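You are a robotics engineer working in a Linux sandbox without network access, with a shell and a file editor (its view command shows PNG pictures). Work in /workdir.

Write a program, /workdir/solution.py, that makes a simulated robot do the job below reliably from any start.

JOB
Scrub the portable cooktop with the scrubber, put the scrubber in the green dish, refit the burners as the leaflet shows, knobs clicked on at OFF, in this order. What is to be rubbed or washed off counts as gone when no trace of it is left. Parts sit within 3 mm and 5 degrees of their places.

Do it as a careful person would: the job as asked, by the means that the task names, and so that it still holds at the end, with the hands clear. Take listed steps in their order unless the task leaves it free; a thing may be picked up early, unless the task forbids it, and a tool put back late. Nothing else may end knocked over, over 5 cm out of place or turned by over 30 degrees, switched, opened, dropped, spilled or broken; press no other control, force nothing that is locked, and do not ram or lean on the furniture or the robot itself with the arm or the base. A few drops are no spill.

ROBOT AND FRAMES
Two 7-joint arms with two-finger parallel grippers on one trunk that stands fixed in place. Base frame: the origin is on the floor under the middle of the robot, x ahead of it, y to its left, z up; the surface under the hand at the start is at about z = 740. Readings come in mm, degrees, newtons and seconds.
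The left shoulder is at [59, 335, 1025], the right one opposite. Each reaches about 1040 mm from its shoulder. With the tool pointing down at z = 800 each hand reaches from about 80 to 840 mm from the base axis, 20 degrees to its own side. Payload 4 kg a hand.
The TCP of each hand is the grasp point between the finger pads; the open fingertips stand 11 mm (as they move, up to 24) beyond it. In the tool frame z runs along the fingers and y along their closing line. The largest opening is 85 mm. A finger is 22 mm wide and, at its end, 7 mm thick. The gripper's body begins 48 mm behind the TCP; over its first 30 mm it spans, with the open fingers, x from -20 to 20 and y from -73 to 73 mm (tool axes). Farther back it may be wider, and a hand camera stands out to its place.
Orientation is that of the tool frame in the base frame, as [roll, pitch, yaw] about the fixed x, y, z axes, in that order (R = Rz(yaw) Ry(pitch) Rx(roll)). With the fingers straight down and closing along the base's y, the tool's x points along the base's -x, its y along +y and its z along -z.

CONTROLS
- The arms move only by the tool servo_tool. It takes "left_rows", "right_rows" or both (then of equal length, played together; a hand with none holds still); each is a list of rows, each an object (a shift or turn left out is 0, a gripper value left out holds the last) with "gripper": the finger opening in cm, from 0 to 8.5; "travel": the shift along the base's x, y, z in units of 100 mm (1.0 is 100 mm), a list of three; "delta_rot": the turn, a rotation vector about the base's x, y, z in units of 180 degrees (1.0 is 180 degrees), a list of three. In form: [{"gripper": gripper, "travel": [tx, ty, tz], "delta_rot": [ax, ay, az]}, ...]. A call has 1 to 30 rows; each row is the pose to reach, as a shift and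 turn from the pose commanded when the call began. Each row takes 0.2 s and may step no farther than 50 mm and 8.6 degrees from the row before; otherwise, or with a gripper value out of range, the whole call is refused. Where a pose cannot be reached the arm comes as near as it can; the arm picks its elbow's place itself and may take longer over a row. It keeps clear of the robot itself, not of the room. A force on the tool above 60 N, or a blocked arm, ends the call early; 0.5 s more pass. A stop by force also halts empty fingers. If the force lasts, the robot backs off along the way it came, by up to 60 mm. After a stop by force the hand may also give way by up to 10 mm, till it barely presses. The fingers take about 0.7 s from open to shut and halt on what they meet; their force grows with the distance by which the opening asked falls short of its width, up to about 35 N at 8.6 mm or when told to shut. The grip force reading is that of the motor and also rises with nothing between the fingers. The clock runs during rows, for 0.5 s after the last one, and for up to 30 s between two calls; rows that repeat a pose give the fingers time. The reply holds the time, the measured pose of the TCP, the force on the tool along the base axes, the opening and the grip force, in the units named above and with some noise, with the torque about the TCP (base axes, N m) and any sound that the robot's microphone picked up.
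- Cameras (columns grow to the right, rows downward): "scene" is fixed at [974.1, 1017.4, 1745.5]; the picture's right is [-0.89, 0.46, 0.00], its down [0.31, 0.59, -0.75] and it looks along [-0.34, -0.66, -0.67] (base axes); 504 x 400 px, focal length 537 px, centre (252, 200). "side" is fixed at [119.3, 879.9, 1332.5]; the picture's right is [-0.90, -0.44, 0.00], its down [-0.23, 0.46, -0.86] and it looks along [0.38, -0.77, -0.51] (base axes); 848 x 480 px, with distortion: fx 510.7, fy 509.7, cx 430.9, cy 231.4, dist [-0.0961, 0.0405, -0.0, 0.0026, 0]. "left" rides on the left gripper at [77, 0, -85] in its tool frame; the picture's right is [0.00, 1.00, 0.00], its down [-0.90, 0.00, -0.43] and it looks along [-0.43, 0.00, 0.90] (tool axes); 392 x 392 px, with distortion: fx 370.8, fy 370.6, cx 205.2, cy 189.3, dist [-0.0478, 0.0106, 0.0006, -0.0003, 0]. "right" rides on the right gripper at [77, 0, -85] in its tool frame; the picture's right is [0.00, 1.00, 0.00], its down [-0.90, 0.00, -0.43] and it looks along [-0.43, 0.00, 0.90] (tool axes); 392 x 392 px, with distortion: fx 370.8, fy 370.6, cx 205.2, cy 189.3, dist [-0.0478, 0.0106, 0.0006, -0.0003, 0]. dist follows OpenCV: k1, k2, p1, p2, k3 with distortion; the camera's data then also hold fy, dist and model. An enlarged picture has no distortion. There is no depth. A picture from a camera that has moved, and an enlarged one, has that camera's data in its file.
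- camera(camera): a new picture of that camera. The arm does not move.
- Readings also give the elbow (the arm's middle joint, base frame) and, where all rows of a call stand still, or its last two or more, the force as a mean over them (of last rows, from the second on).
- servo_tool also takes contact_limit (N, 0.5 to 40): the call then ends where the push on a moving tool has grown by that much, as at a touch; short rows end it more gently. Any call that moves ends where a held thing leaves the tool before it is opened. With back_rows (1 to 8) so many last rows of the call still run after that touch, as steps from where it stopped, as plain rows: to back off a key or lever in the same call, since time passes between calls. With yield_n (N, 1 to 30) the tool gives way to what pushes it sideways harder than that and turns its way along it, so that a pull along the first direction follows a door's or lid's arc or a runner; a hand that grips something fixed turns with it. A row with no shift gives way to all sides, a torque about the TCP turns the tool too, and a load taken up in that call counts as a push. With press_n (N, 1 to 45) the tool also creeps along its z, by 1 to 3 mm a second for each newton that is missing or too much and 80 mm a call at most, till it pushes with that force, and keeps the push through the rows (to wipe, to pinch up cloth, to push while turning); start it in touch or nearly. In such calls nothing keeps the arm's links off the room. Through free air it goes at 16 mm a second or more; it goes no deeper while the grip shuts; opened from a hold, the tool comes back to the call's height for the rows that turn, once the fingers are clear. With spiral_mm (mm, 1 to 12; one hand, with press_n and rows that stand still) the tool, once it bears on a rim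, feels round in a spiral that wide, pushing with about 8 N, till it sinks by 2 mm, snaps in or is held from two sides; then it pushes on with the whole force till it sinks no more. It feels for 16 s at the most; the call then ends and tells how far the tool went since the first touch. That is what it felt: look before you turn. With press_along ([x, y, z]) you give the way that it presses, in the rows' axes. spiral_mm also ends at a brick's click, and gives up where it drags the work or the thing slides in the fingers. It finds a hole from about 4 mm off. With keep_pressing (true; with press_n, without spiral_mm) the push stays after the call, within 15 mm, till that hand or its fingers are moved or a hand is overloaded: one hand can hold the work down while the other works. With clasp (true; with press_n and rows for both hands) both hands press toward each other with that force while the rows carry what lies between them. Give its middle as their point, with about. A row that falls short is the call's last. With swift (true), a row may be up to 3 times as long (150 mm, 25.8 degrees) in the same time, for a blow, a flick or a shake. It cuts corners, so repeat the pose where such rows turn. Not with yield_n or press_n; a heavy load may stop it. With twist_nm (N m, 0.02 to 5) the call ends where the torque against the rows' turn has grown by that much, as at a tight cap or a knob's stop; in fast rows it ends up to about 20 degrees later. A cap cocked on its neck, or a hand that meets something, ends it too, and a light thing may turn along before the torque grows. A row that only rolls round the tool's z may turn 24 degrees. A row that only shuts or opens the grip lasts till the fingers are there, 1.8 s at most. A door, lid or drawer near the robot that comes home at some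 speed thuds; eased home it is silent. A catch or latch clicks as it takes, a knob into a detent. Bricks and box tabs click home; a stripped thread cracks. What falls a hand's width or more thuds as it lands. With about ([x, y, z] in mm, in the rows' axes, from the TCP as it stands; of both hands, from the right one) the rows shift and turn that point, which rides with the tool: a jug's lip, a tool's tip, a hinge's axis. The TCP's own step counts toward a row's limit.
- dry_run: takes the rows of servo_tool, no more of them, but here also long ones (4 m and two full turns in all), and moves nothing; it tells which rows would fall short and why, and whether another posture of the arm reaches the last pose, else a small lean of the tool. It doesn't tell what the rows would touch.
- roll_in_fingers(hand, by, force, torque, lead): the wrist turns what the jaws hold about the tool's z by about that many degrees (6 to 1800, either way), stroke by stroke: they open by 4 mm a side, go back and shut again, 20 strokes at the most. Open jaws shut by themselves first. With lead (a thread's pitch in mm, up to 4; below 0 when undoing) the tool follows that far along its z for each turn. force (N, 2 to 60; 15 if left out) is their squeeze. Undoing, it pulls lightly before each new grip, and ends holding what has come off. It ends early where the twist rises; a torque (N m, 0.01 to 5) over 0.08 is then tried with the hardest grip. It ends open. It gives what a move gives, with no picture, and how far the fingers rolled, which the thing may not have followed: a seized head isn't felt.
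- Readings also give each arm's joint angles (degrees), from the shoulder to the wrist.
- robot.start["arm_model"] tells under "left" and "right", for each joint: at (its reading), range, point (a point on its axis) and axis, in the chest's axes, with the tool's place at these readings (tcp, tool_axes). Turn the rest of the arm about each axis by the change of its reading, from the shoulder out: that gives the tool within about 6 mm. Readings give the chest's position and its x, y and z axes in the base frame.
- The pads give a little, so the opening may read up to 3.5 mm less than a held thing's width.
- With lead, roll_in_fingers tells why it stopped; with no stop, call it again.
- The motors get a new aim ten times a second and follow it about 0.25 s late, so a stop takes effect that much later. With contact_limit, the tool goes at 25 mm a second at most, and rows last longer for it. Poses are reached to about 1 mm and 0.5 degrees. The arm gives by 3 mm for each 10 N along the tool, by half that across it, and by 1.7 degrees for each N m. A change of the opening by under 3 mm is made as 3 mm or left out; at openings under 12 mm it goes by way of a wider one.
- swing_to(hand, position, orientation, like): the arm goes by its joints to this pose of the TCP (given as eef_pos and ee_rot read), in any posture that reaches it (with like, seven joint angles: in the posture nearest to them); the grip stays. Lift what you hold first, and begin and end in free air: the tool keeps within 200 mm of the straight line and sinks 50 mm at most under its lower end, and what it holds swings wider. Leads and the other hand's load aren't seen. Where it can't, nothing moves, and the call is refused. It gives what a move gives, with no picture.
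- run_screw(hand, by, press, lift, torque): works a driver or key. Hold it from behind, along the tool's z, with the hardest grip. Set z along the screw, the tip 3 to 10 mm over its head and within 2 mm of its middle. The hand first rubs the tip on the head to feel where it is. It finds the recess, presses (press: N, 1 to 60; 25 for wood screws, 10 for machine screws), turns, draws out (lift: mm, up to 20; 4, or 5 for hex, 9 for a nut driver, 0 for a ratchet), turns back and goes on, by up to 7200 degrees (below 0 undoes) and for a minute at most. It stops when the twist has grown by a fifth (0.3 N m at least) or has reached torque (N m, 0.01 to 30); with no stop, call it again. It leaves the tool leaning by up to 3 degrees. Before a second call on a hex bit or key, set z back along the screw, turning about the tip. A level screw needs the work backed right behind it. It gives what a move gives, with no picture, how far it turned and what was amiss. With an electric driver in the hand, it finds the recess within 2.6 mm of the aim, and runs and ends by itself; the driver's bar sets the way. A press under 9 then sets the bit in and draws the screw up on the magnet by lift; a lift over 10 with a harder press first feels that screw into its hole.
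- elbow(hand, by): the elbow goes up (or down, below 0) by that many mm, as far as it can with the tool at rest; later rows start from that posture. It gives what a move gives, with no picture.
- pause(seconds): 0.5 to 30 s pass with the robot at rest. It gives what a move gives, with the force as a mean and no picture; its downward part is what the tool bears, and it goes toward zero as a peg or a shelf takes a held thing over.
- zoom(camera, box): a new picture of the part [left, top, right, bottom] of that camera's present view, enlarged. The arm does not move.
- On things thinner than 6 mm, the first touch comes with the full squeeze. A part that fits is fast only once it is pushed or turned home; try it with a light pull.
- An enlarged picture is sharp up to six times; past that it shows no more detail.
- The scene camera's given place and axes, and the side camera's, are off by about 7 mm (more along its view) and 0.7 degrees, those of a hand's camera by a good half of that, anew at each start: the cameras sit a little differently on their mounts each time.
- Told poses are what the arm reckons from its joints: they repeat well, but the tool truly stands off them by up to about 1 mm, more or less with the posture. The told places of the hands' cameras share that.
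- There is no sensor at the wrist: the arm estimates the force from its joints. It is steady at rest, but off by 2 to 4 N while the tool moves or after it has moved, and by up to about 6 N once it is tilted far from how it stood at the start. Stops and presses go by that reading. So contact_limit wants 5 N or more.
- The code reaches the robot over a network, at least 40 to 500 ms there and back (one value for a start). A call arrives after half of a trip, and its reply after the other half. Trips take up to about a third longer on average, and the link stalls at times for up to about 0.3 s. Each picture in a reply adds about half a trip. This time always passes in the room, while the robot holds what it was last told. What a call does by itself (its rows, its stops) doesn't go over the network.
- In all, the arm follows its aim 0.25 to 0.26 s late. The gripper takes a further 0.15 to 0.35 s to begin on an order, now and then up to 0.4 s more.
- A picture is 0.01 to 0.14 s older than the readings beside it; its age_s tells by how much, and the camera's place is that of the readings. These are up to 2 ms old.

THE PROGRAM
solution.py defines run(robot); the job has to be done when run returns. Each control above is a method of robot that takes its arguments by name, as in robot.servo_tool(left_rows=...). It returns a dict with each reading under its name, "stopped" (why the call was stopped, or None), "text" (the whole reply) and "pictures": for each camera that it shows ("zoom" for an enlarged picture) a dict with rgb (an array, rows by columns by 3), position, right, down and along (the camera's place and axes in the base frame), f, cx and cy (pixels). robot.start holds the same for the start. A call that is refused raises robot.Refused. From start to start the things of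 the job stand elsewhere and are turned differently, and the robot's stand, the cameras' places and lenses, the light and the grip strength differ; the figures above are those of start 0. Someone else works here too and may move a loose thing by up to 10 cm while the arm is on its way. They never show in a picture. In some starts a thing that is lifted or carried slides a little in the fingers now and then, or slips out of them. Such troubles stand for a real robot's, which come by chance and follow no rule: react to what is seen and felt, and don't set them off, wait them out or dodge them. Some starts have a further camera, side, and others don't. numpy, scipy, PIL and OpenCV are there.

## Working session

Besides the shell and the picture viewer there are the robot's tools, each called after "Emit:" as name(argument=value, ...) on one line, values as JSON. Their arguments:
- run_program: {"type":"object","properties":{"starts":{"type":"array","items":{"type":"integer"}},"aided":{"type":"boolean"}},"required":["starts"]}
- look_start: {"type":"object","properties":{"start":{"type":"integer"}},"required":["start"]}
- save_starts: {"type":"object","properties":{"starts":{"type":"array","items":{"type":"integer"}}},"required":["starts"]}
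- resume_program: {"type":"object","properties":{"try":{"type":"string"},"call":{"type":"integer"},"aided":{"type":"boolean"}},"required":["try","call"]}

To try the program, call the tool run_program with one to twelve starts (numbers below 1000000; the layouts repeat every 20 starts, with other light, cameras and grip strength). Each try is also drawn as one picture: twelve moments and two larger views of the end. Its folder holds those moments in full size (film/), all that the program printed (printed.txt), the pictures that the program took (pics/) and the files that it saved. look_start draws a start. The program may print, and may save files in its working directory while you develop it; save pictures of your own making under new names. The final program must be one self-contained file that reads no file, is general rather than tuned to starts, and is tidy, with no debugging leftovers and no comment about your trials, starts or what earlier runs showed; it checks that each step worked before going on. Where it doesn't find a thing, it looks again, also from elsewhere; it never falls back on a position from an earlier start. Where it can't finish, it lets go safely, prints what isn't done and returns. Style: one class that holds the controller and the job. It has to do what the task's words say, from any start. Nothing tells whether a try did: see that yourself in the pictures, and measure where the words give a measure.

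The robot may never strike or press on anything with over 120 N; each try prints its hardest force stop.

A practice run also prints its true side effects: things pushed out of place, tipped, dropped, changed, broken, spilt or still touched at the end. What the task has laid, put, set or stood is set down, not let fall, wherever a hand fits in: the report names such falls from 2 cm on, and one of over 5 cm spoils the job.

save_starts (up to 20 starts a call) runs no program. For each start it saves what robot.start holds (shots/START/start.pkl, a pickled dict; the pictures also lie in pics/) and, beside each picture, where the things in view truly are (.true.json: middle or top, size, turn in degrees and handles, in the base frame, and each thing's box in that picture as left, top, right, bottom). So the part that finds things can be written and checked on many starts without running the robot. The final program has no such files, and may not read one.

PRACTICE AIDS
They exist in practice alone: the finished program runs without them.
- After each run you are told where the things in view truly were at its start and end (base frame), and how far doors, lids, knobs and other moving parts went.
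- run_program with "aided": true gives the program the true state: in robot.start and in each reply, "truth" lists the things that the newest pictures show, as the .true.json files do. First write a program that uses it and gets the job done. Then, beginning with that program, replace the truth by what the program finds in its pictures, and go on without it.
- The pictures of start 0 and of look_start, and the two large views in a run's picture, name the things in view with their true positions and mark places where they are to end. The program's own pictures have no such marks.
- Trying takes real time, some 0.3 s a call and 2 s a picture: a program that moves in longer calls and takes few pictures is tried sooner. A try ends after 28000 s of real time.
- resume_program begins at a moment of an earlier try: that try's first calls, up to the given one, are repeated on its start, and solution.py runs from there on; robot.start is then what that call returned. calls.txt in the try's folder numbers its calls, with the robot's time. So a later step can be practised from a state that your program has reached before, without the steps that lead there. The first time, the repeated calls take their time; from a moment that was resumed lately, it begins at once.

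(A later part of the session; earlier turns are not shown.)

```bash
cd /workdir && sed -n 420,916p main.py
```

```text
        outline = edges(solids, spacing)
        outline = outline[:, self.sample(view.free, self.project(view, transform(pose, outline[0]))) > .99]
        points = transform(pose, outline[0])
        rays = view.pose[:3, 3] - points
        steps = np.r_[1, 2, 3.5:170:2.5]
        along = (points[:, None] + steps[:, None] * (rays / norm(rays, axis=1)[:, None])[:, None]).reshape(-1, 3)
        blocked = (distance(placed(solids, pose), along) < -.2) | (distance(others, along) < 1.5)
        return outline[:, ~blocked.reshape(-1, len(steps)).any(1)]

    def trace(self, view, poses, outline):
        """Pixels and normals of the edge points for each of the poses."""
        points, tangents = np.einsum('hij,knj->khni', poses[:, :3, :3], outline)
        points = points + poses[:, None, :3, 3]
        pixels = self.project(view, points)
        along = self.project(view, points + .1 * tangents) - pixels
        return pixels, along[..., ::-1] * (1, -1) / (norm(along, axis=-1, keepdims=True) + 1e-9)

    def fit(self, view, solids, guesses, span, others=()):
        """The pose at which the solids' edges best match the picture, and its match from 0 to 1.

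        It is sought within span (x, y, z, roll, pitch, yaw in the solids' own axes) of the guesses."""
        span = np.array(span, float)
        size = abs(edges(solids, 10.)[0][:, :2]).max()
        scale = view.focal / norm(guesses[0][:3, 3] - view.pose[:3, 3])
        step = max(min(size / 25, span[:3].max() / 4), 1.5 / scale)
        steps = [step] * 3 + [np.degrees(step / size) * 1.5] * 3
        grid = nudges(list(product(*(np.arange(-(s // d), s // d + 1) * d for s, d in zip(span, steps)))))
        grain = cv2.GaussianBlur(view.grain, (0, 0), step * scale * .6)
        starts = []
        for guess in guesses:
            outline = self.visible(view, solids, guess, others, min(size / 8, 12))
            if outline.shape[1] >= 12:
                pixels, normals = self.trace(view, guess @ grid, outline)
                x, y = np.moveaxis(normals, -1, 0)
                scores = (self.sample(grain, pixels) * np.stack([x * x - y * y, 2 * x * y], -1)).sum(-1).mean(1)
                starts += [(scores[i], guess @ grid[i]) for i in np.argsort(-scores)[:3]]
        fits = [Record(pose=guesses[0], match=0.)]
        for _, pose in sorted(starts, key=lambda start: -start[0])[:4]:
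            outline = self.visible(view, solids, pose, others, min(size / 16, 8))
            if outline.shape[1] >= 20:
                reaches = np.geomspace(1.5 * step * scale, max(1.5, .35 * scale), 6)
                fits.append(self.refine(view, outline, pose, span, reaches))
        return max(fits, key=lambda found: found.match)

    def refine(self, view, outline, pose, span, reaches):
        """Draw the edge points to the picture's nearest edges, seeking within ever fewer pixels."""
        free = span > 0
        for reach in reaches:
            pixels, normals = self.trace(view, pose @ nudges(np.r_[np.zeros((1, 6)), np.eye(6)[free] * .01]), outline)
            slopes = ((pixels[1:] - pixels[0]) * normals[0]).sum(-1).T / .01
            offsets = np.arange(-int(4 * reach) - 4, int(4 * reach) + 5) / 2
            profile = self.sample(view.image, pixels[0][:, None] + offsets[:, None] * normals[0][:, None])
            contrast = norm(profile[:, 2:] - profile[:, :-2], axis=2) / 3 ** .5
            before, here, after = contrast[:, :-2], contrast[:, 1:-1], contrast[:, 2:]
            peak = (here >= before) & (here > after)
            place = offsets[2:-2] + peak * (after - before) / np.maximum(4 * (2 * here - before - after), 1e-6)
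            merit = peak * here ** 2 / (here ** 2 + 3. ** 2) * np.exp(-.5 * (place / reach) ** 2)
            chosen = np.arange(len(merit)), merit.argmax(1)
            weight, error = merit[chosen], place[chosen]
            change = np.zeros(6)
            change[free] = np.linalg.solve(slopes.T * weight @ slopes + np.diag((2 * reach / span[free]) ** 2),
                                           slopes.T @ (weight * error))
            pose = pose @ nudges(change)[0]
        return Record(pose=pose, match=weight.mean(), points=outline[0], weight=weight, normals=normals[0],
                      pixels=pixels[0] + error[:, None] * normals[0])

    # ------------------------------------------------------------ finding things

    def overhead(self, view, image, z):
        """An image of the view, laid onto a level grid whose rows run along x and columns along y."""
        xs, ys = (corner + CELL * np.arange(extent // CELL) for corner, extent in zip(CORNER, EXTENT))
        return self.sample(image, self.project(view, np.stack(np.broadcast_arrays(xs[:, None], ys, float(z)), -1)))

    @staticmethod
    def roundness(grid, radius):
        """For each cell, the share of the circle about it on which the grid's values fall outwards."""
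        slopes = np.gradient(cv2.GaussianBlur(grid, (0, 0), .7))
        steepness = np.sqrt(slopes[0] ** 2 + slopes[1] ** 2 + .06 ** 2)
        size = int(radius / CELL) + 2
        offsets = np.mgrid[-size:size + 1, -size:size + 1].astype(np.float32) * CELL
        r = np.hypot(*offsets) + 1e-6
        weights = np.clip(1 - abs(r - radius) / CELL, 0, 1)
        return -sum(cv2.filter2D(slope / steepness, -1, offset / r * weights / weights.sum())
                    for slope, offset in zip(slopes, offsets))

    @staticmethod
    def peaks(score, floor, count):
        score, found = score.copy(), []
        while len(found) < count and score.max() > floor:
            row, column = np.unravel_index(score.argmax(), score.shape)
            found.append((CORNER + CELL * np.array([row, column]), score[row, column]))
            cv2.circle(score, (int(column), int(row)), int(30 / CELL), 0, -1)
        return found

    def find_cooktop(self, hand):
        """Find the cooktop by its two light burner dishes."""
        spots = [(480, 60), (480, 220 * SIDE[hand]), (600, 0), (400, -60 * SIDE[hand])]
        for x, y in spots:
            view = self.look_down(hand, x, y)
            grey = np.log(self.overhead(view, view.image.mean(2), GLASS + 5) + 4)
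            dishes = [xy for xy, _ in self.peaks(self.roundness(grey, 62), .4, 4)]
            guesses = [frame((*(a + b) / 2, GLASS), np.degrees(np.arctan2(b[0] - a[0], a[1] - b[1])))
                       for a, b in permutations(dishes, 2) if abs(norm(a - b) - 200) < 14]
            fits = [self.fit(view, COOKTOP, [guess], (5, 5, 16, 0, 0, 2)) for guess in guesses]
            found = max(fits, key=lambda found: found.match, default=None)
            if found and found.match > (.5 if self.fitted else .68):
                before, self.cooktop = self.cooktop, raised(found.pose, GLASS - found.pose[2, 3])
                for thing in self.fitted:
                    thing.pose = self.cooktop @ inv(before) @ thing.pose
                return
        raise RuntimeError('the cooktop was not found')

    def find_leaflet(self, hand):
        x, y = transform(self.cooktop, (-35, 0, 0))[:2]
        for aside in (0, 80 * SIDE[hand]):
            view = self.look_down(hand, x + 150, y + aside)
            found = self.fit(view, LEAFLET, [frame((x + 330, y, TABLE))], (100, 130, 0, 0, 0, 25))
            if found.match > .55:
                self.leaflet = placed(LEAFLET, found.pose)
                return

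    def calibrate(self, hand):
        """Find how the camera sits on the hand, and its colour cast, from four views of the cooktop."""
        side = SIDE[hand]
        near = max((self.cooktop @ SITES[name][1] for name in ('large burner', 'small burner')),
                   key=lambda pose: side * pose[1, 3])[:3, 3] + (0, 0, 110)
        far = np.array([480, self.cooktop[1, 3], GLASS + 220])
        views = []
        for position, yaw in ((far, 90), (near, 90), (near, 270), (far, 270)):
            x, y, _ = position - SHOULDER[hand]
            self.travel(hand, frame(position, np.degrees(np.arctan2(y, x)) + yaw * side) @ DOWN, OPEN)
            views.append(self.look(hand))

        def misses(x):
            mount, pose = MOUNT @ nudges(x[:6])[0], start @ frame((x[6], x[7], 0), x[8])
            errors = [x[:6] / (40, 40, 60, 5, 5, 5)]
            for view, found in zip(views, fits):
                view.pose = view.tool @ mount
                pixels = self.project(view, transform(pose, found.points))
                errors.append(((pixels - found.pixels) * found.normals).sum(1) * found.weight)
            return np.concatenate(errors)

        start, cooktop = self.cooktop, self.cooktop
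        for span in ((18, 18, 18, 1, 1, 1.5), (2, 2, 2, .5, .5, .5)):
            fits = [self.fit(view, COOKTOP, [cooktop], span) for view in views]
            if min(found.match for found in fits) < .55:
                self.cooktop = None
                raise RuntimeError('the cooktop is not where it was')
            x = least_squares(misses, np.zeros(9), loss='soft_l1', f_scale=.4).x
            cooktop = start @ frame((x[6], x[7], 0), x[8])
        self.mount[hand], self.cooktop = MOUNT @ nudges(x[:6])[0], cooktop
        metal = transform(frame(near - (0, 0, 110)), edges([disc(48, 6, 6.1)], 3.)[0])
        self.white[hand] = np.median(np.concatenate([
            self.sample(view.image, self.project(view, metal))[self.sample(view.free, self.project(view, metal)) > .99]
            for view in views]), 0)

    def redness(self, view, knob):
        """How much redder than its bar the knob's mark is."""
        points = transform(knob, [(x, 0, 27.6) for x in (6, 9, 12, -6, -9, -12)])
        red = self.sample(self.tones(view).red, self.project(view, points))
        return red[:3].mean() - red[3:].mean()

    def measure(self, view, name, guesses, span):
        """Fit a lying thing. A knob is told from its own half turn by the red mark."""
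        found = self.fit(view, KINDS[name].shape, guesses, span)
        if name == 'knob' and self.redness(view, found.pose) < 0:
            found = self.fit(view, KNOB, [found.pose @ frame(yaw=180)], np.minimum(span, 3))
        return found

    def scan(self, view):
        """Bring the list of loose things up to date with what the view shows."""
        def ramp(value, low, high):
            return np.clip((value - low) / (high - low), 0, 1)

        t = self.tones(view)
        colours = {'gold': ramp(t.warm, .5, .8) * ramp(t.green, .1, .2), 'blue': ramp(t.warm, -.3, -.6),
                   'green': ramp(t.green, .12, .22) * ramp(t.warm, .5, .3), 'white': ramp(t.light, -.6, .9) * 2.5,
                   'black': ramp(t.light, -.4, -.8) * ramp(abs(t.warm), .5, .3)}
        body = placed(COOKTOP_BODY, self.cooktop)
        seen = []
        for (name, sort), level in product(KINDS.items(), (TABLE, GLASS)):
            grid = self.overhead(view, colours[sort.colour], level + sort.waist)
            score = self.roundness(grid, sort.radius)
            if sort.hole:
                score = (score - self.roundness(grid, sort.hole)) / 2
            for xy, roundness in self.peaks(score, .55, 6):
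                foot = np.array([[*xy, GLASS - 10]])
                sight = np.linspace((*xy, level + sort.waist), view.pose[:3, 3], 60)
                if ((distance(body, foot)[0] < 0) != (level == GLASS) or distance(self.leaflet, sight).min() < 0
                        or any(apart(thing.pose, frame(foot[0])) < 30 and thing.name == name for thing in self.fitted)):
                    continue
                yaws = range(0, sort.period, 30)
                found = self.measure(view, name, [frame((*xy, level), yaw) for yaw in yaws],
                                     (7, 7, 0, 0, 0, 15 * (len(yaws) > 1)))
                if self.credible(view, name, found, roundness):
                    seen.append(Record(name=name, pose=found.pose, score=roundness * found.match))
        kept = [thing for thing in self.loose if not self.in_view(view, thing)]
        self.loose = []
        for thing in sorted(seen, key=lambda thing: -thing.score) + kept:
            if all(apart(thing.pose, other.pose) > 25 for other in self.loose):
                self.loose.append(thing)

    def credible(self, view, name, found, roundness):
        if name == 'knob':
            scale = view.focal / norm(found.pose[:3, 3] - view.pose[:3, 3])
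            return found.match > .68 if scale < 1.1 else found.match > .55 and self.redness(view, found.pose) > .15
        return found.match > .5 and roundness > (.72 if 'cap' in name else .6)

    def in_view(self, view, thing):
        points = transform(thing.pose, edges(self.bulk(thing.name), 10.)[0])
        return self.sample(view.free, self.project(view, points)).mean() > .85

    def nearest(self, name, pose):
        things = [thing for thing in self.loose if thing.name == name]
        return min(things, key=lambda thing: apart(thing.pose, pose) - 300 * thing.score, default=None)

    def survey(self, spots, wanted=None):
        """Look over the bench from above these spots, until the wanted kind of thing shows up."""
        for x, y in spots:
            hand = self.held.hand if self.held else 'left' if y > self.cooktop[1, 3] - 50 else 'right'
            self.scan(self.look_down(hand, x, y))
            if any(thing.name == wanted for thing in self.loose):
                return

    def find(self, name, near):
        """The thing of this kind that lies nearest to a pose. If none is known, search for it."""
        if not self.nearest(name, near):
            x, y = transform(self.cooktop, (-35, 0, 0))[:2]
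            spots = [(x + dx, y + dy) for dx in (170, -20) for dy in (430, 230, 0, -230, -400)]
            self.survey(sorted(spots, key=lambda spot: norm(spot - near[:2, 3])), name)
        if not self.nearest(name, near):
            raise RuntimeError(f'the {name} was not found')
        return self.nearest(name, near)

    # ------------------------------------------------------------ taking and setting down

    def plan_grasp(self, thing, seats):
        """The easiest hand, grip (the part's pose in the tool) and pose of the part for taking it to a seat."""
        sort = KINDS[thing.name]
        obstacles = self.obstacles(but=thing)
        plans = []
        for hand, grip in product(SIDE, turned(sort.grip, 180 if thing.name == 'knob' else 360)):
            later = min(self.strain(hand, raised(seat, 40) @ inv(grip)) for seat in seats)
            if self.strain(hand, thing.pose @ inv(grip)) < 1e5:
                plans += [(later + self.cost(hand, pose @ inv(grip), sort.width + 22, obstacles), hand, grip, pose)
                          for pose in turned(thing.pose, sort.period)]
        if not plans:
            self.loose.remove(thing)
            raise RuntimeError(f'the {thing.name} is out of reach')
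        return min(plans, key=lambda plan: plan[0])[1:]

    def take(self, name, seats):
        """Pick up the thing of this kind that lies nearest to the seats, unless it is in hand already."""
        if self.held:
            return
        sort = KINDS[name]
        thing = self.find(name, seats[0])
        for _ in range(4):
            hand, grip, pose = self.plan_grasp(thing, seats)
            self.travel(hand, raised(pose, 125) @ inv(grip), OPEN)
            self.scan(self.look(hand))
            thing = self.find(name, pose)
            if apart(thing.pose, pose) < 20:
                break
        hand, grip, pose = self.plan_grasp(thing, seats)
        self.travel(hand, raised(pose, 125) @ inv(grip), min(sort.width + 22, OPEN))
        if not self.move(hand, raised(pose, 40) @ inv(grip)):
            raise RuntimeError(f'the way down to the {name} is blocked')
        view = self.look(hand, placed(self.bulk(name), pose))
        found = self.measure(view, name, [pose], (6, 6, 6, 0, 0, 8 * (sort.period > 15)))
        if found.match < .45 or abs(wrap(heading(found.pose) - heading(pose))) > 20:
            raise RuntimeError(f'the {name} is no longer where it was')
        if not self.move(hand, found.pose @ inv(grip), step=5, contact_limit=8):
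            if self.tool(hand)[2, 3] > (found.pose @ inv(grip))[2, 3] + 2.5:
                raise RuntimeError(f'the fingers met something beside the {name}')
        self.jaws(hand, 0)
        if abs(self.width(hand) - sort.width) > 3.5:
            raise RuntimeError(f'the fingers did not close on the {name} as they should')
        self.loose.remove(thing)
        self.held = Record(name=name, hand=hand, grip=grip, origin=self.aim[hand])
        self.move(hand, raised(self.aim[hand], 20), step=7)
        self.check_hold()

    def check_hold(self):
        if self.held and abs(self.width(self.held.hand) - KINDS[self.held.name].width) > 4:
            name, self.held = self.held.name, None
            raise RuntimeError(f'the {name} slipped out of the fingers')

    def measure_grip(self, view):
        """See how the held part sits in the fingers now."""
        shape, guess = KINDS[self.held.name].shape, view.tool @ self.held.grip
        found = self.fit(view, shape, [guess], (2.5, 1.5, 2.5, 0, .5, 0))
        slid = self.fit(view, shape, [guess], (12, .7, 12, 0, 24, 0))
        if slid.match > found.match + .03:
            found = slid
        if found.match < .4:
            raise RuntimeError(f'the {self.held.name} is not seen in the fingers')
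        self.held.grip = inv(view.tool) @ found.pose

    def measure_site(self, view, shape, pose):
        """See where the place for the held part truly is."""
        others = placed(KINDS[self.held.name].shape, view.tool @ self.held.grip)
        others += [part for thing in self.fitted for part in placed(KINDS[thing.name].shape, thing.pose)]
        return self.fit(view, shape, [pose], (4, 4, 1, 0, 0, 0), others)

    def line_up(self, shape, site, seats):
        """Hold the part over its site and look at both. Gives the best of the seats (in the site's axes) as seen."""
        hand, name = self.held.hand, self.held.name
        obstacles = [part for part in self.obstacles() if apart(part[2], site) > 5]
        seat = min(seats, key=lambda seat: self.cost(hand, site @ seat @ inv(self.held.grip),
                                                    KINDS[name].width + 14, obstacles))
        self.travel(hand, raised(site @ seat, 38) @ inv(self.held.grip))
        view = self.look(hand, placed(shape, site) + placed(KINDS[name].shape, self.tool(hand) @ self.held.grip))
        self.check_hold()
        self.measure_grip(view)
        found = self.measure_site(view, shape, site)
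        return found.pose @ seat if found.match > .45 else None

    def lower(self, seat):
        """Lower the held part till it touches. Gives how far above the seat that is."""
        hand, goal = self.held.hand, seat @ inv(self.held.grip)
        self.move(hand, raised(goal, 15), step=15)
        self.check_hold()
        self.move(hand, raised(goal, -4), step=3, contact_limit=6)
        self.check_hold()
        return self.tool(hand)[2, 3] - goal[2, 3]

    def press(self, seat, **options):
        """Press the held knob down. True if it was heard to click on."""
        hand = self.held.hand
        self.play(hand, [self.aim[hand]] * 10, press_n=25, **options)
        return 'snap' in self.reading['text']

    def release(self):
        hand, width = self.held.hand, KINDS[self.held.name].width
        self.held = None
        self.jaws(hand, width + 14)
        self.rise(hand, 70)
        return hand

    def recover(self):
        """After a mishap: get the hands up and clear, keeping hold of what is held."""
        for hand in self.busy:
            if not self.held:
                self.jaws(hand, min(self.width(hand) + 16, OPEN))
            self.rise(hand, np.clip(TRAVEL + 60 - self.tool(hand)[2, 3], 0, 150))

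    # ------------------------------------------------------------ the job

    def prepare(self):
        for hand in sorted(self.busy, reverse=True):
            self.park(hand)
        self.find_cooktop('left')
        self.find_leaflet('left')
        for hand, side in SIDE.items():
            self.calibrate(hand)
            x, y = transform(self.cooktop, (-35, 0, 0))[:2]
            self.survey([(x + 60, y + 360 * side)])

    def stains(self, hand):
        """Points on the glass, in the cooktop's axes, that look soiled from two places (reflections shift)."""
        u, v = np.mgrid[-169:85, -187:188]
        points = np.c_[u.ravel(), v.ravel(), 0 * u.ravel()].astype(float)
        soiled = distance(COOKTOP[1:] + IGNITERS, points) > 8
        seen = np.zeros(len(points), bool)
        for aside in (45, -45):
            x, y, _ = transform(self.cooktop, (-105, aside, 0))
            view = self.look_down(hand, x, y, GLASS + 300)
            found = self.fit(view, COOKTOP, [self.cooktop], (4, 4, 2, 0, 0, 1))
            if found.match < .5:
                self.find_cooktop(hand)
                raise RuntimeError('the cooktop is not where it was')
            self.cooktop = raised(found.pose, GLASS - found.pose[2, 3])
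            free = view.free
            if self.held:
                free = free * (1 - self.cover(view, placed(SCRUBBER, view.tool @ self.held.grip), 10))
            pixels = self.project(view, transform(found.pose, points)).reshape(*u.shape, 2)
            free = self.sample(free, pixels).ravel() > .99
            warm = self.sample(self.tones(view).warm, pixels)
            soiled &= ~free | (cv2.dilate(warm, np.ones((3, 3))).ravel() > .2)
            seen |= free
        return points[soiled & seen]

    @staticmethod
    def lanes(stains):
        """A way to and fro over the stains that keeps the pad on the glass and off the burners and stems."""
        low, high = stains.min(0) - 5, stains.max(0) + 5
        ends = np.clip([low[0], high[0]], -152, 66)
        corners = []
        for index, u in enumerate(np.linspace(*ends, int(np.ptp(ends) / 15) + 2)):
            room = min(100 - np.sqrt(max(0, 92 ** 2 - u ** 2)) if abs(u) < 92 else 100, 100)
            corners += [(u, v, 0) for v in np.clip([low[1] - 8, high[1] + 8], -room, room)[::(-1) ** index]]
        return corners

    def rub(self, stains):
        """Rub the held scrubber over the stains, there and back."""
        hand, corners = self.held.hand, self.lanes(stains)
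        seat = min(turned(self.cooktop @ frame(corners[0]), 180),
                   key=lambda seat: self.cost(hand, seat @ inv(self.held.grip), 22, self.leaflet))
        self.travel(hand, raised(seat, 38) @ inv(self.held.grip))
        self.measure_grip(self.look(hand, placed(SCRUBBER, self.tool(hand) @ self.held.grip)))
        if abs(self.lower(seat)) > 3:
            raise RuntimeError('the scrubber did not come down on the glass')
        self.play(hand, [self.aim[hand]] * 3, press_n=15)
        stops = [frame(transform(self.cooktop, corner) - seat[:3, 3]) @ self.aim[hand]
                 for corner in corners + corners[-2::-1]]
        through = self.play(hand, [pose for a, b in zip(stops, stops[1:]) for pose in self.line(hand, a, b, 24)],
                            press_n=15)
        self.rise(hand, 40)
        self.check_hold()
        if not through:
            raise RuntimeError('the scrubbing was stopped')

    def scrub(self):
        self.take('scrubber', turned(self.cooktop @ frame((-120, 0, 0)), 180))
        for _ in range(5):
            stains = self.stains(self.held.hand)
            if len(stains) < 3:
                return
            self.rub(stains)
        raise RuntimeError('marks are still seen on the glass')

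    def stow_scrubber(self):
        dish = self.find('dish', self.cooktop)
        seats = turned(frame((0, 0, DISH_FLOOR)), 15)
        self.take('scrubber', [dish.pose @ seat for seat in seats])
        self.scan(self.look_down(self.held.hand, *dish.pose[:2, 3], TABLE + 350))
        dish = self.find('dish', dish.pose)
        seat = self.line_up(KINDS['dish'].shape, dish.pose, seats)
        if seat is None:
            raise RuntimeError('the dish is no longer where it was')
        if abs(self.lower(seat)) > 4:
            raise RuntimeError('the scrubber did not come down on the floor of the dish')
        hand = self.release()
        self.confirm(hand, 'scrubber', seat, 10)

    def confirm(self, hand, name, seat, slack):
        """Check by a picture that the part that was let go sits on its seat."""
        sort = KINDS[name]
        view = self.look(hand, placed(self.bulk(name), seat))
        found = self.measure(view, name, [seat], (5, 5, 5, 0, 0, 8 * (sort.period > 15)))
        error = difference(found.pose, seat)
        if found.match < .4 or norm(error[:2]) > slack or abs(error[2]) > slack + 1 or abs(error[5]) > 2 * slack:
            self.loose.append(Record(name=name, pose=found.pose, score=1.))
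            raise RuntimeError(f'the {name} does not sit as it should')
        return found.pose

    def refit(self, name, site, seat):
        shape, place = SITES[site]
        seats = turned(seat, KINDS[name].period)
        self.take(name, [self.cooktop @ place @ seat for seat in seats])
        hand = self.held.hand
        seat = self.line_up(shape, self.cooktop @ place, seats)
        if seat is None:
            self.find_cooktop(hand)
            raise RuntimeError(f'the {site} is not where it was')
        height = self.lower(seat)
        if name == 'knob':
            if not (self.press(seat) or self.press(seat, spiral_mm=2.5)):
                raise RuntimeError('the knob did not click on')
        elif abs(height) > 2.5:
            raise RuntimeError(f'the {name} did not drop into its seat')
        self.release()
        self.fitted.append(Record(name=name, pose=self.confirm(hand, name, seat, 2)))

    def attempt(self, title, step, *arguments):
        for _ in range(6):
            try:
                step(*arguments)
                return True
            except (RuntimeError, self.robot.Refused) as trouble:
                print(f'{title}: {trouble}')
                self.recover()
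        return False

    def finish(self):
        """Put back whatever is still held, and take the hands away."""
        if self.held:
            hand, origin = self.held.hand, self.held.origin
            self.play(hand, self.route(hand, raised(origin, 30), 0))
            self.move(hand, raised(origin, -10), step=4, contact_limit=6)
            self.release()
        for hand in list(self.busy):
            self.park(hand)

    def run(self):
        steps = [('look over the bench', self.prepare), ('scrub the cooktop', self.scrub),
                 ('put the scrubber in the dish', self.stow_scrubber)]
        steps += [(f'fit the {name} on the {site}', self.refit, name, site, seat) for name, site, seat in ASSEMBLY]
        while steps and self.attempt(*steps[0]):
            steps.pop(0)
        self.finish()
        print('Not done: ' + '; '.join(step[0] for step in steps) if steps else 'The job is done.')


def run(robot):
    CooktopJob(robot).run()
```

Emit:
run_program(starts=[0], aided=true)

```text
start 0: the program ran to its end; ended at 449 s after 258 calls; force stops 0; side effects: none; picture: runs/010_start0/film.png
truly, at the start (base frame, mm): scrubber middle [472.0, -365.0, 762.0], turned 135.0 degrees; portable cooktop middle [562.0, 100.0, 783.0], turned -90.0 degrees; green dish top [683.0, -221.0, 749.0], turned -178.0 degrees; large burner head middle [575.0, 497.0, 755.0], turned -88.0 degrees; large burner cap middle [578.0, 402.0, 752.0], turned -88.0 degrees; pan support middle [458.0, 443.0, 771.0], turned -88.0 degrees; small burner head middle [594.0, -170.0, 755.0], turned -90.0 degrees; small burner cap middle [592.0, -247.0, 752.0], turned -81.0 degrees; pan support middle [475.0, -220.0, 771.0], turned -90.0 degrees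; burner knob middle [658.0, 495.0, 758.0], turned -123.0 degrees; burner knob middle [668.0, 368.0, 758.0], turned -152.0 degrees; knob tray middle [545.0, 446.0, 745.0], turned -88.0 degrees; scrubber tray middle [562.0, -220.0, 745.0], turned -90.0 degrees
truly, at the end (base frame, mm): scrubber middle [684.0, -221.0, 771.0], turned 105.0 degrees; portable cooktop middle [562.0, 100.0, 783.0], turned -90.0 degrees; green dish top [683.0, -221.0, 749.0], turned -178.0 degrees; large burner head middle [596.0, 201.0, 822.0], turned -118.0 degrees; large burner cap middle [596.0, 201.0, 835.0], turned -103.0 degrees; pan support middle [595.0, 200.0, 830.0], turned -90.0 degrees; small burner head middle [596.0, 1.0, 822.0], turned -105.0 degrees; small burner cap middle [596.0, 0.0, 835.0], turned -81.0 degrees; pan support middle [597.0, 0.0, 830.0], turned 0.0 degrees; burner knob middle [466.0, -45.0, 820.0], turned -90.0 degrees; burner knob middle [466.0, 245.0, 820.0], turned -90.0 degrees; knob tray middle [545.0, 446.0, 745.0], turned -88.0 degrees; scrubber tray middle [562.0, -220.0, 745.0], turned -90.0 degrees; green dish middle [683.0, -221.0, 752.0], turned -178.0 degrees
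The job is done.
```

View /workdir/runs/010_start0/film.png

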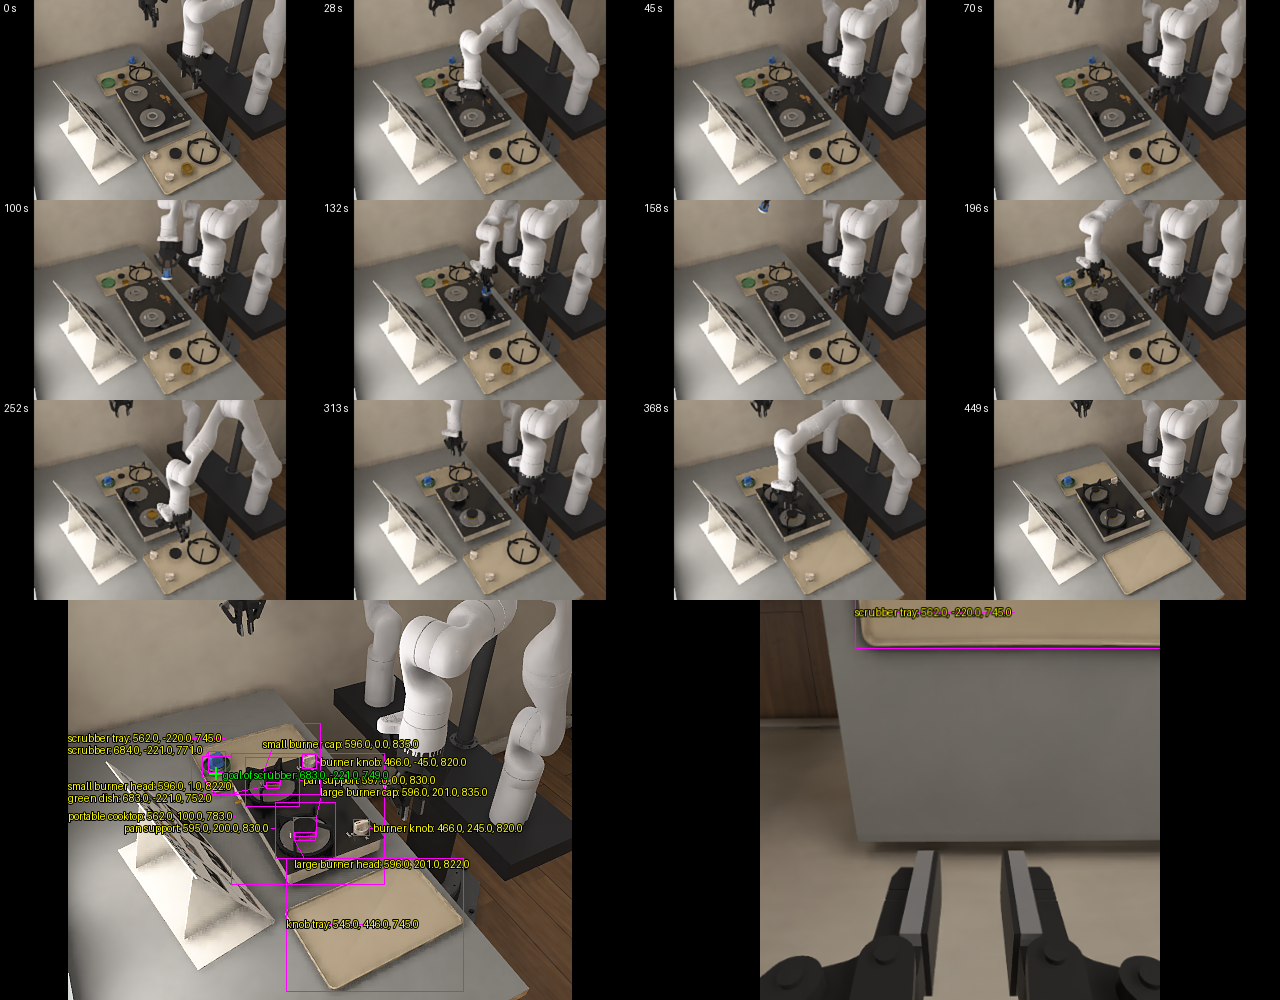

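```bash
cd /workdir && ls runs/010_start0 && cut -c1-230 runs/010_start0/log.txt | sed -n 1,110p
```

```text
calls.txt
film
film.png
log.txt
pics
printed.txt
rec.pkl
solution.py
#1 3.2 park<prepare<attempt r 0 [499.7, -380.1, 1079.9] [179.9, -0.3, 90.0] F [-0.7, 0.3, -0.8] w 85.2 q [-6, 18, 0, 78, 0, 83, 96] 
#2 7.1 park<prepare<attempt l 0 [499.9, 460.2, 1079.5] [-179.9, -0.3, -90.2] F [0.0, -1.4, 1.3] w 85.2 q [-17, 20, 0, 75, 0, 84, 107] 
#3 10.8 play<travel<look_down l 12 [447.5, 60.6, 1170.5] [-179.9, -25.7, 0.1] F [1.0, -3.3, 0.4] w 85.2 q [64, 7, 21, 81, 15, 73, -46] 
#5 zoom look<look_down<find_cooktop [0, 0, 392, 392]
    fit find_cooktop prepare [591.4, 105.8, 811.0, 0.0, 0.0, 0.1] d [-0.6, -1.2, 8.0, 0.0, 0.0, 0.1] match 0.88
    fit find_cooktop prepare [591.4, 105.8, 811.0, 0.0, 0.0, -180.0] d [0.6, 1.2, 8.0, 0.0, 0.0, 0.0] match 0.53
#6 14.8 play<travel<look_down l 7 [678.0, 121.7, 1071.1] [179.8, -25.6, -30.0] F [-0.1, -2.4, 1.0] w 85.2 q [23, 30, 13, 67, -16, 59, 23] 
#8 zoom look<look_down<find_leaflet [0, 0, 392, 392]
    fit find_leaflet prepare [875.8, 186.4, 742.0, 0.0, 0.0, 11.0] d [-10.6, 80.6, 0.0, 0.0, 0.0, 11.0] match 0.96
#9 19.4 play<travel<calibrate l 12 [479.4, 106.0, 1022.6] [-179.9, 0.1, -118.9] F [-0.8, -1.9, -0.6] w 85.2 q [24, 24, -5, 80, 2, 75, 89] 
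#11 zoom look<calibrate<g [0, 0, 392, 392]
#12 22.4 play<travel<calibrate l 5 [591.6, 205.9, 913.1] [-179.9, -0.1, -103.5] F [0.6, -1.9, -0.7] w 85.2 q [13, 38, 0, 76, 0, 65, 91] 
#14 zoom look<calibrate<g [0, 0, 392, 392]
#15 28.4 play<travel<calibrate l 20 [591.6, 206.0, 912.5] [179.9, 0.2, 53.0] F [-1.2, -0.8, -1.2] w 85.2 q [34, 42, 39, 77, -27, 69, -45] 
#16 29.6 play<travel<calibrate l 3 [591.3, 206.1, 912.9] [-179.8, 0.1, 76.5] F [-0.5, -2.1, 0.4] w 85.2 q [36, 43, 44, 77, -30, 71, -66] 
#18 zoom look<calibrate<g [0, 0, 392, 392]
#19 32.8 play<travel<calibrate l 5 [480.1, 105.9, 1023.2] [179.6, -0.2, 61.3] F [-1.0, -1.4, 1.1] w 85.2 q [57, 27, 46, 81, -20, 78, -71] 
#21 zoom look<calibrate<g [0, 0, 392, 392]
    fit calibrate g [598.7, 98.9, 812.7, -0.3, -0.1, -0.1] d [7.2, -6.9, 9.7, -0.3, -0.1, -0.2] match 0.85
    fit calibrate g [597.5, 99.8, 813.4, -0.8, -0.4, -0.4] d [6.1, -6.1, 10.4, -0.8, -0.4, -0.5] match 0.85
    fit calibrate g [592.6, 101.2, 811.9, -0.2, 0.4, -0.1] d [1.2, -4.6, 8.9, -0.2, 0.4, -0.2] match 0.83
    fit calibrate g [592.6, 101.9, 811.0, 0.0, 0.1, -0.1] d [1.2, -4.0, 8.0, 0.0, 0.1, -0.2] match 0.86
    fit calibrate g [595.6, 100.6, 803.3, -0.2, 0.2, -0.0] d [-0.0, 0.0, 0.3, -0.2, 0.2, -0.1] match 0.85
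    fit calibrate g [595.0, 100.4, 804.6, -0.8, -0.2, -0.3] d [-0.6, -0.1, 1.6, -0.8, -0.2, -0.3] match 0.85
    fit calibrate g [595.6, 100.5, 803.1, -0.1, -0.0, -0.0] d [-0.1, -0.1, 0.1, -0.1, -0.0, -0.0] match 0.83
    fit calibrate g [595.8, 100.4, 802.7, 0.0, -0.1, -0.0] d [0.2, -0.1, -0.3, 0.0, -0.1, -0.0] match 0.86
    CAL left [1.7, -3.5, 8.0, 0.1, 0.3, 0.0] [595.7, 100.6, 803.0, 0.0, 0.0, 0.0] [124. 120. 113.]
#22 38.3 play<travel<look_down l 10 [588.0, 460.1, 1169.9] [-179.9, -25.3, -0.3] F [0.3, -2.6, -0.8] w 85.2 q [-5, 14, 18, 73, -14, 69, 24] 
#24 zoom look<look_down<survey [0, 0, 392, 392]
    loose [('large cap', 578, 402, 742, 0, 0.95), ('large head', 575, 498, 742, 0, 0.86), ('knob', 658, 496, 742, -33, 0.85), ('knob', 669, 368, 742, -62, 0.77), ('support', 458, 443, 742, 47, 0.63)]
#25 44.6 play<park<travel l 12 [500.0, 459.4, 1080.1] [-179.8, 0.1, -89.9] F [-0.4, -0.7, -0.3] w 85.2 q [-14, 20, 3, 75, -1, 84, 107] 
#26 45.5 park<travel<calibrate l 0 [500.0, 459.5, 1080.0] [-179.8, 0.1, -89.9] F [-0.3, -1.0, -0.3] w 85.2 q [-14, 20, 3, 75, -1, 84, 107] 
#27 49.5 play<travel<calibrate r 13 [480.4, 100.2, 1023.4] [180.0, 0.0, 135.8] F [-1.8, 0.9, -1.4] w 85.2 q [39, 44, -15, 46, 10, 90, 85] 
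#29 zoom look<calibrate<g [0, 0, 392, 392]
#30 53.4 play<travel<calibrate r 5 [595.3, 1.5, 913.3] [-179.9, 0.1, 122.4] F [-1.5, -0.2, -0.1] w 85.2 q [26, 51, -12, 52, 9, 77, 85] 
#32 zoom look<calibrate<g [0, 0, 392, 392]
#33 59.6 play<travel<calibrate r 20 [595.3, 1.1, 912.8] [179.9, 0.2, -34.6] F [-0.4, 0.2, 0.2] w 85.2 q [40, 50, 21, 53, -16, 78, -57] 
#34 60.8 play<travel<calibrate r 3 [595.6, 1.3, 913.3] [-179.9, 0.2, -58.0] F [-1.1, 0.8, 0.3] w 85.2 q [41, 51, 25, 53, -20, 78, -78] 
#36 zoom look<calibrate<g [0, 0, 392, 392]
#37 63.8 play<travel<calibrate r 5 [480.3, 100.5, 1023.1] [-180.0, -0.2, -44.2] F [-0.2, -0.3, -0.7] w 85.2 q [54, 43, 23, 47, -15, 91, -81] 
#39 zoom look<calibrate<g [0, 0, 392, 392]
    fit calibrate g [597.8, 100.3, 810.8, 0.2, -0.1, 0.2] d [2.1, -0.3, 7.8, 0.2, -0.1, 0.2] match 0.86
    fit calibrate g [596.3, 99.3, 810.9, 0.4, -0.4, 0.4] d [0.6, -1.3, 7.9, 0.4, -0.4, 0.4] match 0.85
    fit calibrate g [594.0, 100.4, 810.4, 0.0, -0.1, 0.2] d [-1.7, -0.2, 7.4, 0.0, -0.1, 0.2] match 0.87
    fit calibrate g [594.6, 101.0, 809.1, -0.3, 0.5, 0.3] d [-1.1, 0.5, 6.1, -0.3, 0.5, 0.3] match 0.89
    fit calibrate g [596.0, 99.7, 803.2, 0.2, 0.1, -0.1] d [0.0, -0.1, 0.2, 0.2, 0.1, 0.1] match 0.86
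    fit calibrate g [595.6, 99.9, 803.6, 0.4, -0.2, 0.0] d [-0.4, 0.0, 0.6, 0.4, -0.2, 0.2] match 0.86
    fit calibrate g [595.9, 99.9, 803.2, 0.0, -0.3, -0.1] d [-0.1, 0.0, 0.2, 0.0, -0.3, 0.1] match 0.87
    fit calibrate g [596.4, 100.1, 802.3, -0.3, 0.3, -0.1] d [0.3, 0.3, -0.7, -0.3, 0.3, 0.1] match 0.9
    CAL right [0.3, -3.9, 6.1, 0.1, -0.3, 0.2] [596.0, 99.8, 803.0, 0.0, 0.0, -0.2] [115. 109. 100.]
#40 70.2 play<travel<look_down r 11 [588.5, -259.3, 1169.0] [180.0, -25.4, -0.3] F [-1.4, -1.5, 1.3] w 85.2 q [28, 12, 24, 76, -2, 67, -5] 
#42 zoom look<look_down<survey [0, 0, 392, 392]
    loose [('small cap', 591, -247, 742, 0, 0.95), ('small head', 593, -169, 742, 0, 0.84), ('dish', 683, -221, 742, 0, 0.8), ('scrubber', 472, -365, 742, 42, 0.68), ('support', 474, -220, 742, 44, 0.65), ('large cap', 578, 402, 7
#43 76.6 play<travel<take r 8 [472.5, -364.9, 907.5] [-179.9, 0.1, 42.7] F [-0.8, -1.5, -0.1] w 85.2 q [9, 23, 19, 105, -9, 52, 57] 
#45 zoom look<take<scrub [0, 0, 392, 392]
    loose [('scrubber', 472, -365, 742, 44, 0.65), ('small cap', 591, -247, 742, 0, 0.95), ('small head', 593, -169, 742, 0, 0.84), ('dish', 683, -221, 742, 0, 0.8), ('support', 474, -220, 742, 44, 0.65), ('large cap', 578, 402, 7
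#46 85.5 play<travel<take r 1 [472.4, -365.1, 907.5] [-179.9, 0.1, 45.0] F [-0.1, 1.7, 1.8] w 43.6 q [8, 23, 18, 105, -9, 52, 59] 
#47 86.8 play<move<take r 3 [472.3, -365.6, 821.5] [-179.8, 0.2, 45.0] F [-0.5, 0.1, 0.6] w 43.6 q [6, 32, 16, 110, -14, 38, 63] 
#49 zoom look<take<scrub [104, 119, 309, 323]
    fit measure take [471.6, -365.5, 740.1, 0.0, 0.0, -134.5] d [0.7, -0.3, -1.9, 0.0, 0.0, 0.8] match 0.63
#50 91.7 play<move<take r 9 [471.0, -365.4, 780.5] [179.7, 0.1, 45.5] F [-0.2, 0.9, 0.9] w 43.6 q [4, 37, 13, 113, -15, 31, 65] 
#51 93.6 play<jaws<take r 1 [471.1, -365.4, 780.9] [179.7, 0.1, 45.5] F [0.1, 1.1, 1.1] w 22.0 q [4, 37, 13, 113, -15, 31, 65] 
#52 94.8 play<move<take r 3 [471.4, -365.2, 800.6] [179.7, 0.0, 45.5] F [-0.2, -0.1, 0.4] w 22.0 q [5, 34, 14, 112, -14, 34, 64] 
#53 99.8 play<travel<look_down r 16 [474.5, 116.7, 992.8] [-179.9, -25.7, 59.9] F [0.4, -1.0, 0.2] w 22.0 q [46, 27, 4, 86, -14, 42, 25] 
#55 zoom look<look_down<stains [0, 0, 392, 392]
    fit stains g [595.6, 100.0, 802.4, 0.0, 0.0, -0.2] d [-0.4, 0.2, -0.6, 0.0, 0.0, 0.0] match 0.85
#56 103.7 play<travel<look_down r 4 [461.4, 38.7, 992.5] [179.9, -25.6, 30.1] F [1.1, 0.2, -0.1] w 22.0 q [63, 19, 22, 99, -2, 36, -11] 
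#58 zoom look<look_down<stains [0, 0, 392, 392]
    fit stains g [595.7, 99.5, 802.8, 0.0, 0.0, -0.2] d [0.1, -0.5, -0.2, 0.0, 0.0, -0.0] match 0.85
    STAINS 1329 (array([-145.,  -28.,    0.]), array([-74.,  63.,   0.]))
#59 107.1 play<travel<rub r 6 [445.4, 59.1, 881.5] [-179.9, -0.1, -0.2] F [-1.4, -0.3, -1.4] w 22.0 q [58, 41, 24, 79, -18, 62, -31] 
#61 zoom look<rub<scrub [82, 146, 328, 392]
    fit measure_grip rub [446.2, 58.7, 840.6, 0.0, -0.1, 179.8] d [-0.4, -0.0, -0.1, -0.0, -0.1, -0.0] match 0.72
    fit measure_grip rub [445.9, 58.7, 840.8, 0.0, -1.6, 179.8] d [-0.1, -0.0, 0.2, 0.0, -1.6, -0.0] match 0.72
#62 110.1 play<move<lower r 2 [445.5, 58.1, 857.9] [-180.0, 0.0, -0.2] F [-0.2, 0.3, 1.0] w 22.0 q [58, 43, 23, 81, -18, 59, -31] 
#63 112.4 play<move<lower r 7 [445.4, 58.3, 843.8] [-180.0, 0.0, -0.2] F [-2.3, 0.1, 0.7] w 22.0 q [58, 44, 23, 81, -19, 57, -30] ["stopped in row 7 (right hand): the force on the tool changed by as much as was asked; the commande
    LOWER scrubber 0.3 [0.2, -0.7, 0.3, 0.0, 0.1, -0.0]
#64 113.7 play<rub<scrub r 3 [445.8, 58.7, 843.6] [-180.0, -0.1, -0.2] F [-4.7, -2.2, 13.4] w 22.0 q [58, 44, 23, 81, -19, 57, -30] 
#65 118.3 play<rub<scrub r 20 [486.8, 134.3, 844.2] [-179.3, -0.4, -0.1] F [-0.1, 5.5, 14.5] w 22.0 q [56, 53, 20, 60, -17, 67, -37] 
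#66 123.0 play<rub<scrub r 20 [528.7, 137.5, 843.5] [-179.9, -0.2, -0.2] F [-2.3, -6.0, 12.9] w 22.0 q [51, 59, 18, 48, -16, 74, -37] 
#67 127.6 play<rub<scrub r 20 [487.5, 128.3, 843.8] [-179.9, -0.2, -0.2] F [-1.1, -3.4, 12.2] w 22.0 q [54, 53, 16, 60, -14, 67, -38] 
#68 132.2 play<rub<scrub r 20 [447.3, 64.7, 843.6] [-179.2, -0.4, -0.1] F [0.0, 5.2, 16.8] w 22.0 q [53, 43, 14, 81, -12, 55, -36] 
#69 133.5 play<move<rise r 3 [445.4, 59.3, 872.4] [-180.0, 0.0, -0.2] F [-0.5, -0.5, -1.0] w 22.0 q [53, 41, 14, 79, -11, 60, -36] 
#70 136.8 play<travel<look_down r 11 [474.5, 116.1, 993.6] [179.7, -25.9, 60.0] F [0.3, -0.8, -1.0] w 22.0 q [40, 27, -5, 86, -6, 41, 19] 
#72 zoom look<look_down<stains [0, 0, 392, 392]
    fit stains g [595.8, 99.5, 802.3, 0.0, 0.0, -0.1] d [0.1, 0.0, -0.7, 0.0, 0.0, 0.1] match 0.84
#73 140.1 play<travel<look_down r 4 [462.1, 37.8, 993.3] [-179.8, -25.4, 30.0] F [-0.6, 0.0, 0.6] w 22.0 q [54, 19, 11, 99, 3, 37, -16] 
#75 zoom look<look_down<stains [0, 0, 392, 392]
    fit stains g [595.8, 99.3, 802.7, 0.0, 0.0, -0.3] d [-0.1, -0.2, -0.3, 0.0, 0.0, -0.1] match 0.85
    STAINS 0 
#76 144.3 play<travel<look_down r 9 [649.8, -221.4, 981.4] [-179.9, -25.6, -0.2] F [-0.1, -0.3, 0.1] w 22.0 q [26, 27, 19, 90, -6, 38, -6] 
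#78 zoom look<look_down<stow_scrubber [0, 0, 392, 392]
    loose [('small cap', 591, -247, 742, 0, 0.95), ('small head', 593, -169, 742, 0, 0.84), ('support', 474, -220, 742, 44, 0.65), ('large cap', 578, 402, 742, 0, 0.95), ('large head', 575, 498, 742, 0, 0.86), ('knob', 658, 496, 7
#79 148.4 play<travel<look_down r 5 [697.8, -301.2, 1119.4] [-180.0, -25.6, -0.1] F [-1.3, -1.0, -1.9] w 22.0 q [13, 27, 18, 63, -9, 64, 3] 
#81 zoom look<look_down<survey [0, 0, 392, 392]
    loose [('small cap', 591, -247, 742, 0, 0.95), ('small head', 593, -169, 742, 0, 0.84), ('support', 474, -220, 742, 44, 0.65), ('large cap', 578, 402, 742, 0, 0.95), ('large head', 575, 498, 742, 0, 0.86), ('knob', 658, 496, 7
#82 152.5 play<travel<look_down r 5 [702.5, -147.1, 1069.9] [179.6, -25.6, 30.2] F [-0.3, -1.5, 0.1] w 22.0 q [16, 32, 8, 63, -14, 60, 23] 
#84 zoom look<look_down<survey [0, 0, 392, 392]
    loose [('small cap', 591, -247, 742, 0, 0.95), ('small head', 593, -169, 742, 0, 0.84), ('support', 474, -220, 742, 44, 0.65), ('large cap', 578, 402, 742, 0, 0.95), ('large head', 575, 498, 742, 0, 0.86), ('knob', 658, 496, 7
#85 157.9 play<travel<look_down r 8 [511.9, -285.0, 1170.3] [-179.9, -25.5, -29.9] F [-0.9, -0.3, 0.7] w 22.0 q [40, 5, 25, 84, 16, 73, -47] 
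#87 zoom look<look_down<survey [0, 0, 392, 392]
    loose [('small cap', 591, -247, 742, 0, 0.85), ('small head', 594, -170, 742, 0, 0.82), ('dish', 683, -222, 742, 0, 0.75), ('support', 474, -220, 742, 44, 0.65), ('large cap', 578, 402, 742, 0, 0.95), ('large head', 575, 498, 
#88 163.5 play<travel<line_up r 11 [683.6, -221.7, 825.1] [-179.9, 0.0, 15.0] F [-1.7, 0.0, -0.5] w 22.0 q [15, 55, 12, 59, -11, 66, 11] 
#90 zoom look<line_up<stow_scrubber [47, 72, 366, 392]
    fit measure_grip line_up [683.0, -221.8, 784.6, -0.1, -0.7, -165.0] d [0.4, 0.1, 0.1, 0.0, -0.5, -0.0] match 0.67
    fit measure_grip line_up [681.1, -222.3, 784.7, -0.1, -22.8, -165.0] d [2.4, 0.1, 0.1, -0.0, -22.7, -0.0] match 0.67
    fit measure_site line_up [682.8, -221.1, 743.6, 0.0, 0.0, 0.0] d [-0.4, 0.6, 1.6, 0.0, 0.0, 0.0] match 0.67
#91 166.6 play<move<lower r 2 [681.9, -221.4, 803.6] [179.8, -0.3, 15.0] F [0.3, 0.9, 0.3] w 22.0 q [15, 56, 12, 61, -11, 62, 11] 
#92 168.9 play<move<lower r 7 [682.8, -221.1, 790.0] [-179.8, -0.6, 15.0] F [-0.7, 0.4, 1.8] w 22.0 q [15, 57, 12, 62, -12, 61, 12] ["stopped in row 7 (right hand): the force on the tool changed by as much as was asked; the comman
    LOWER scrubber 0.9 [0.3, 0.2, 0.9, 0.2, 0.1, 0.0]
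```

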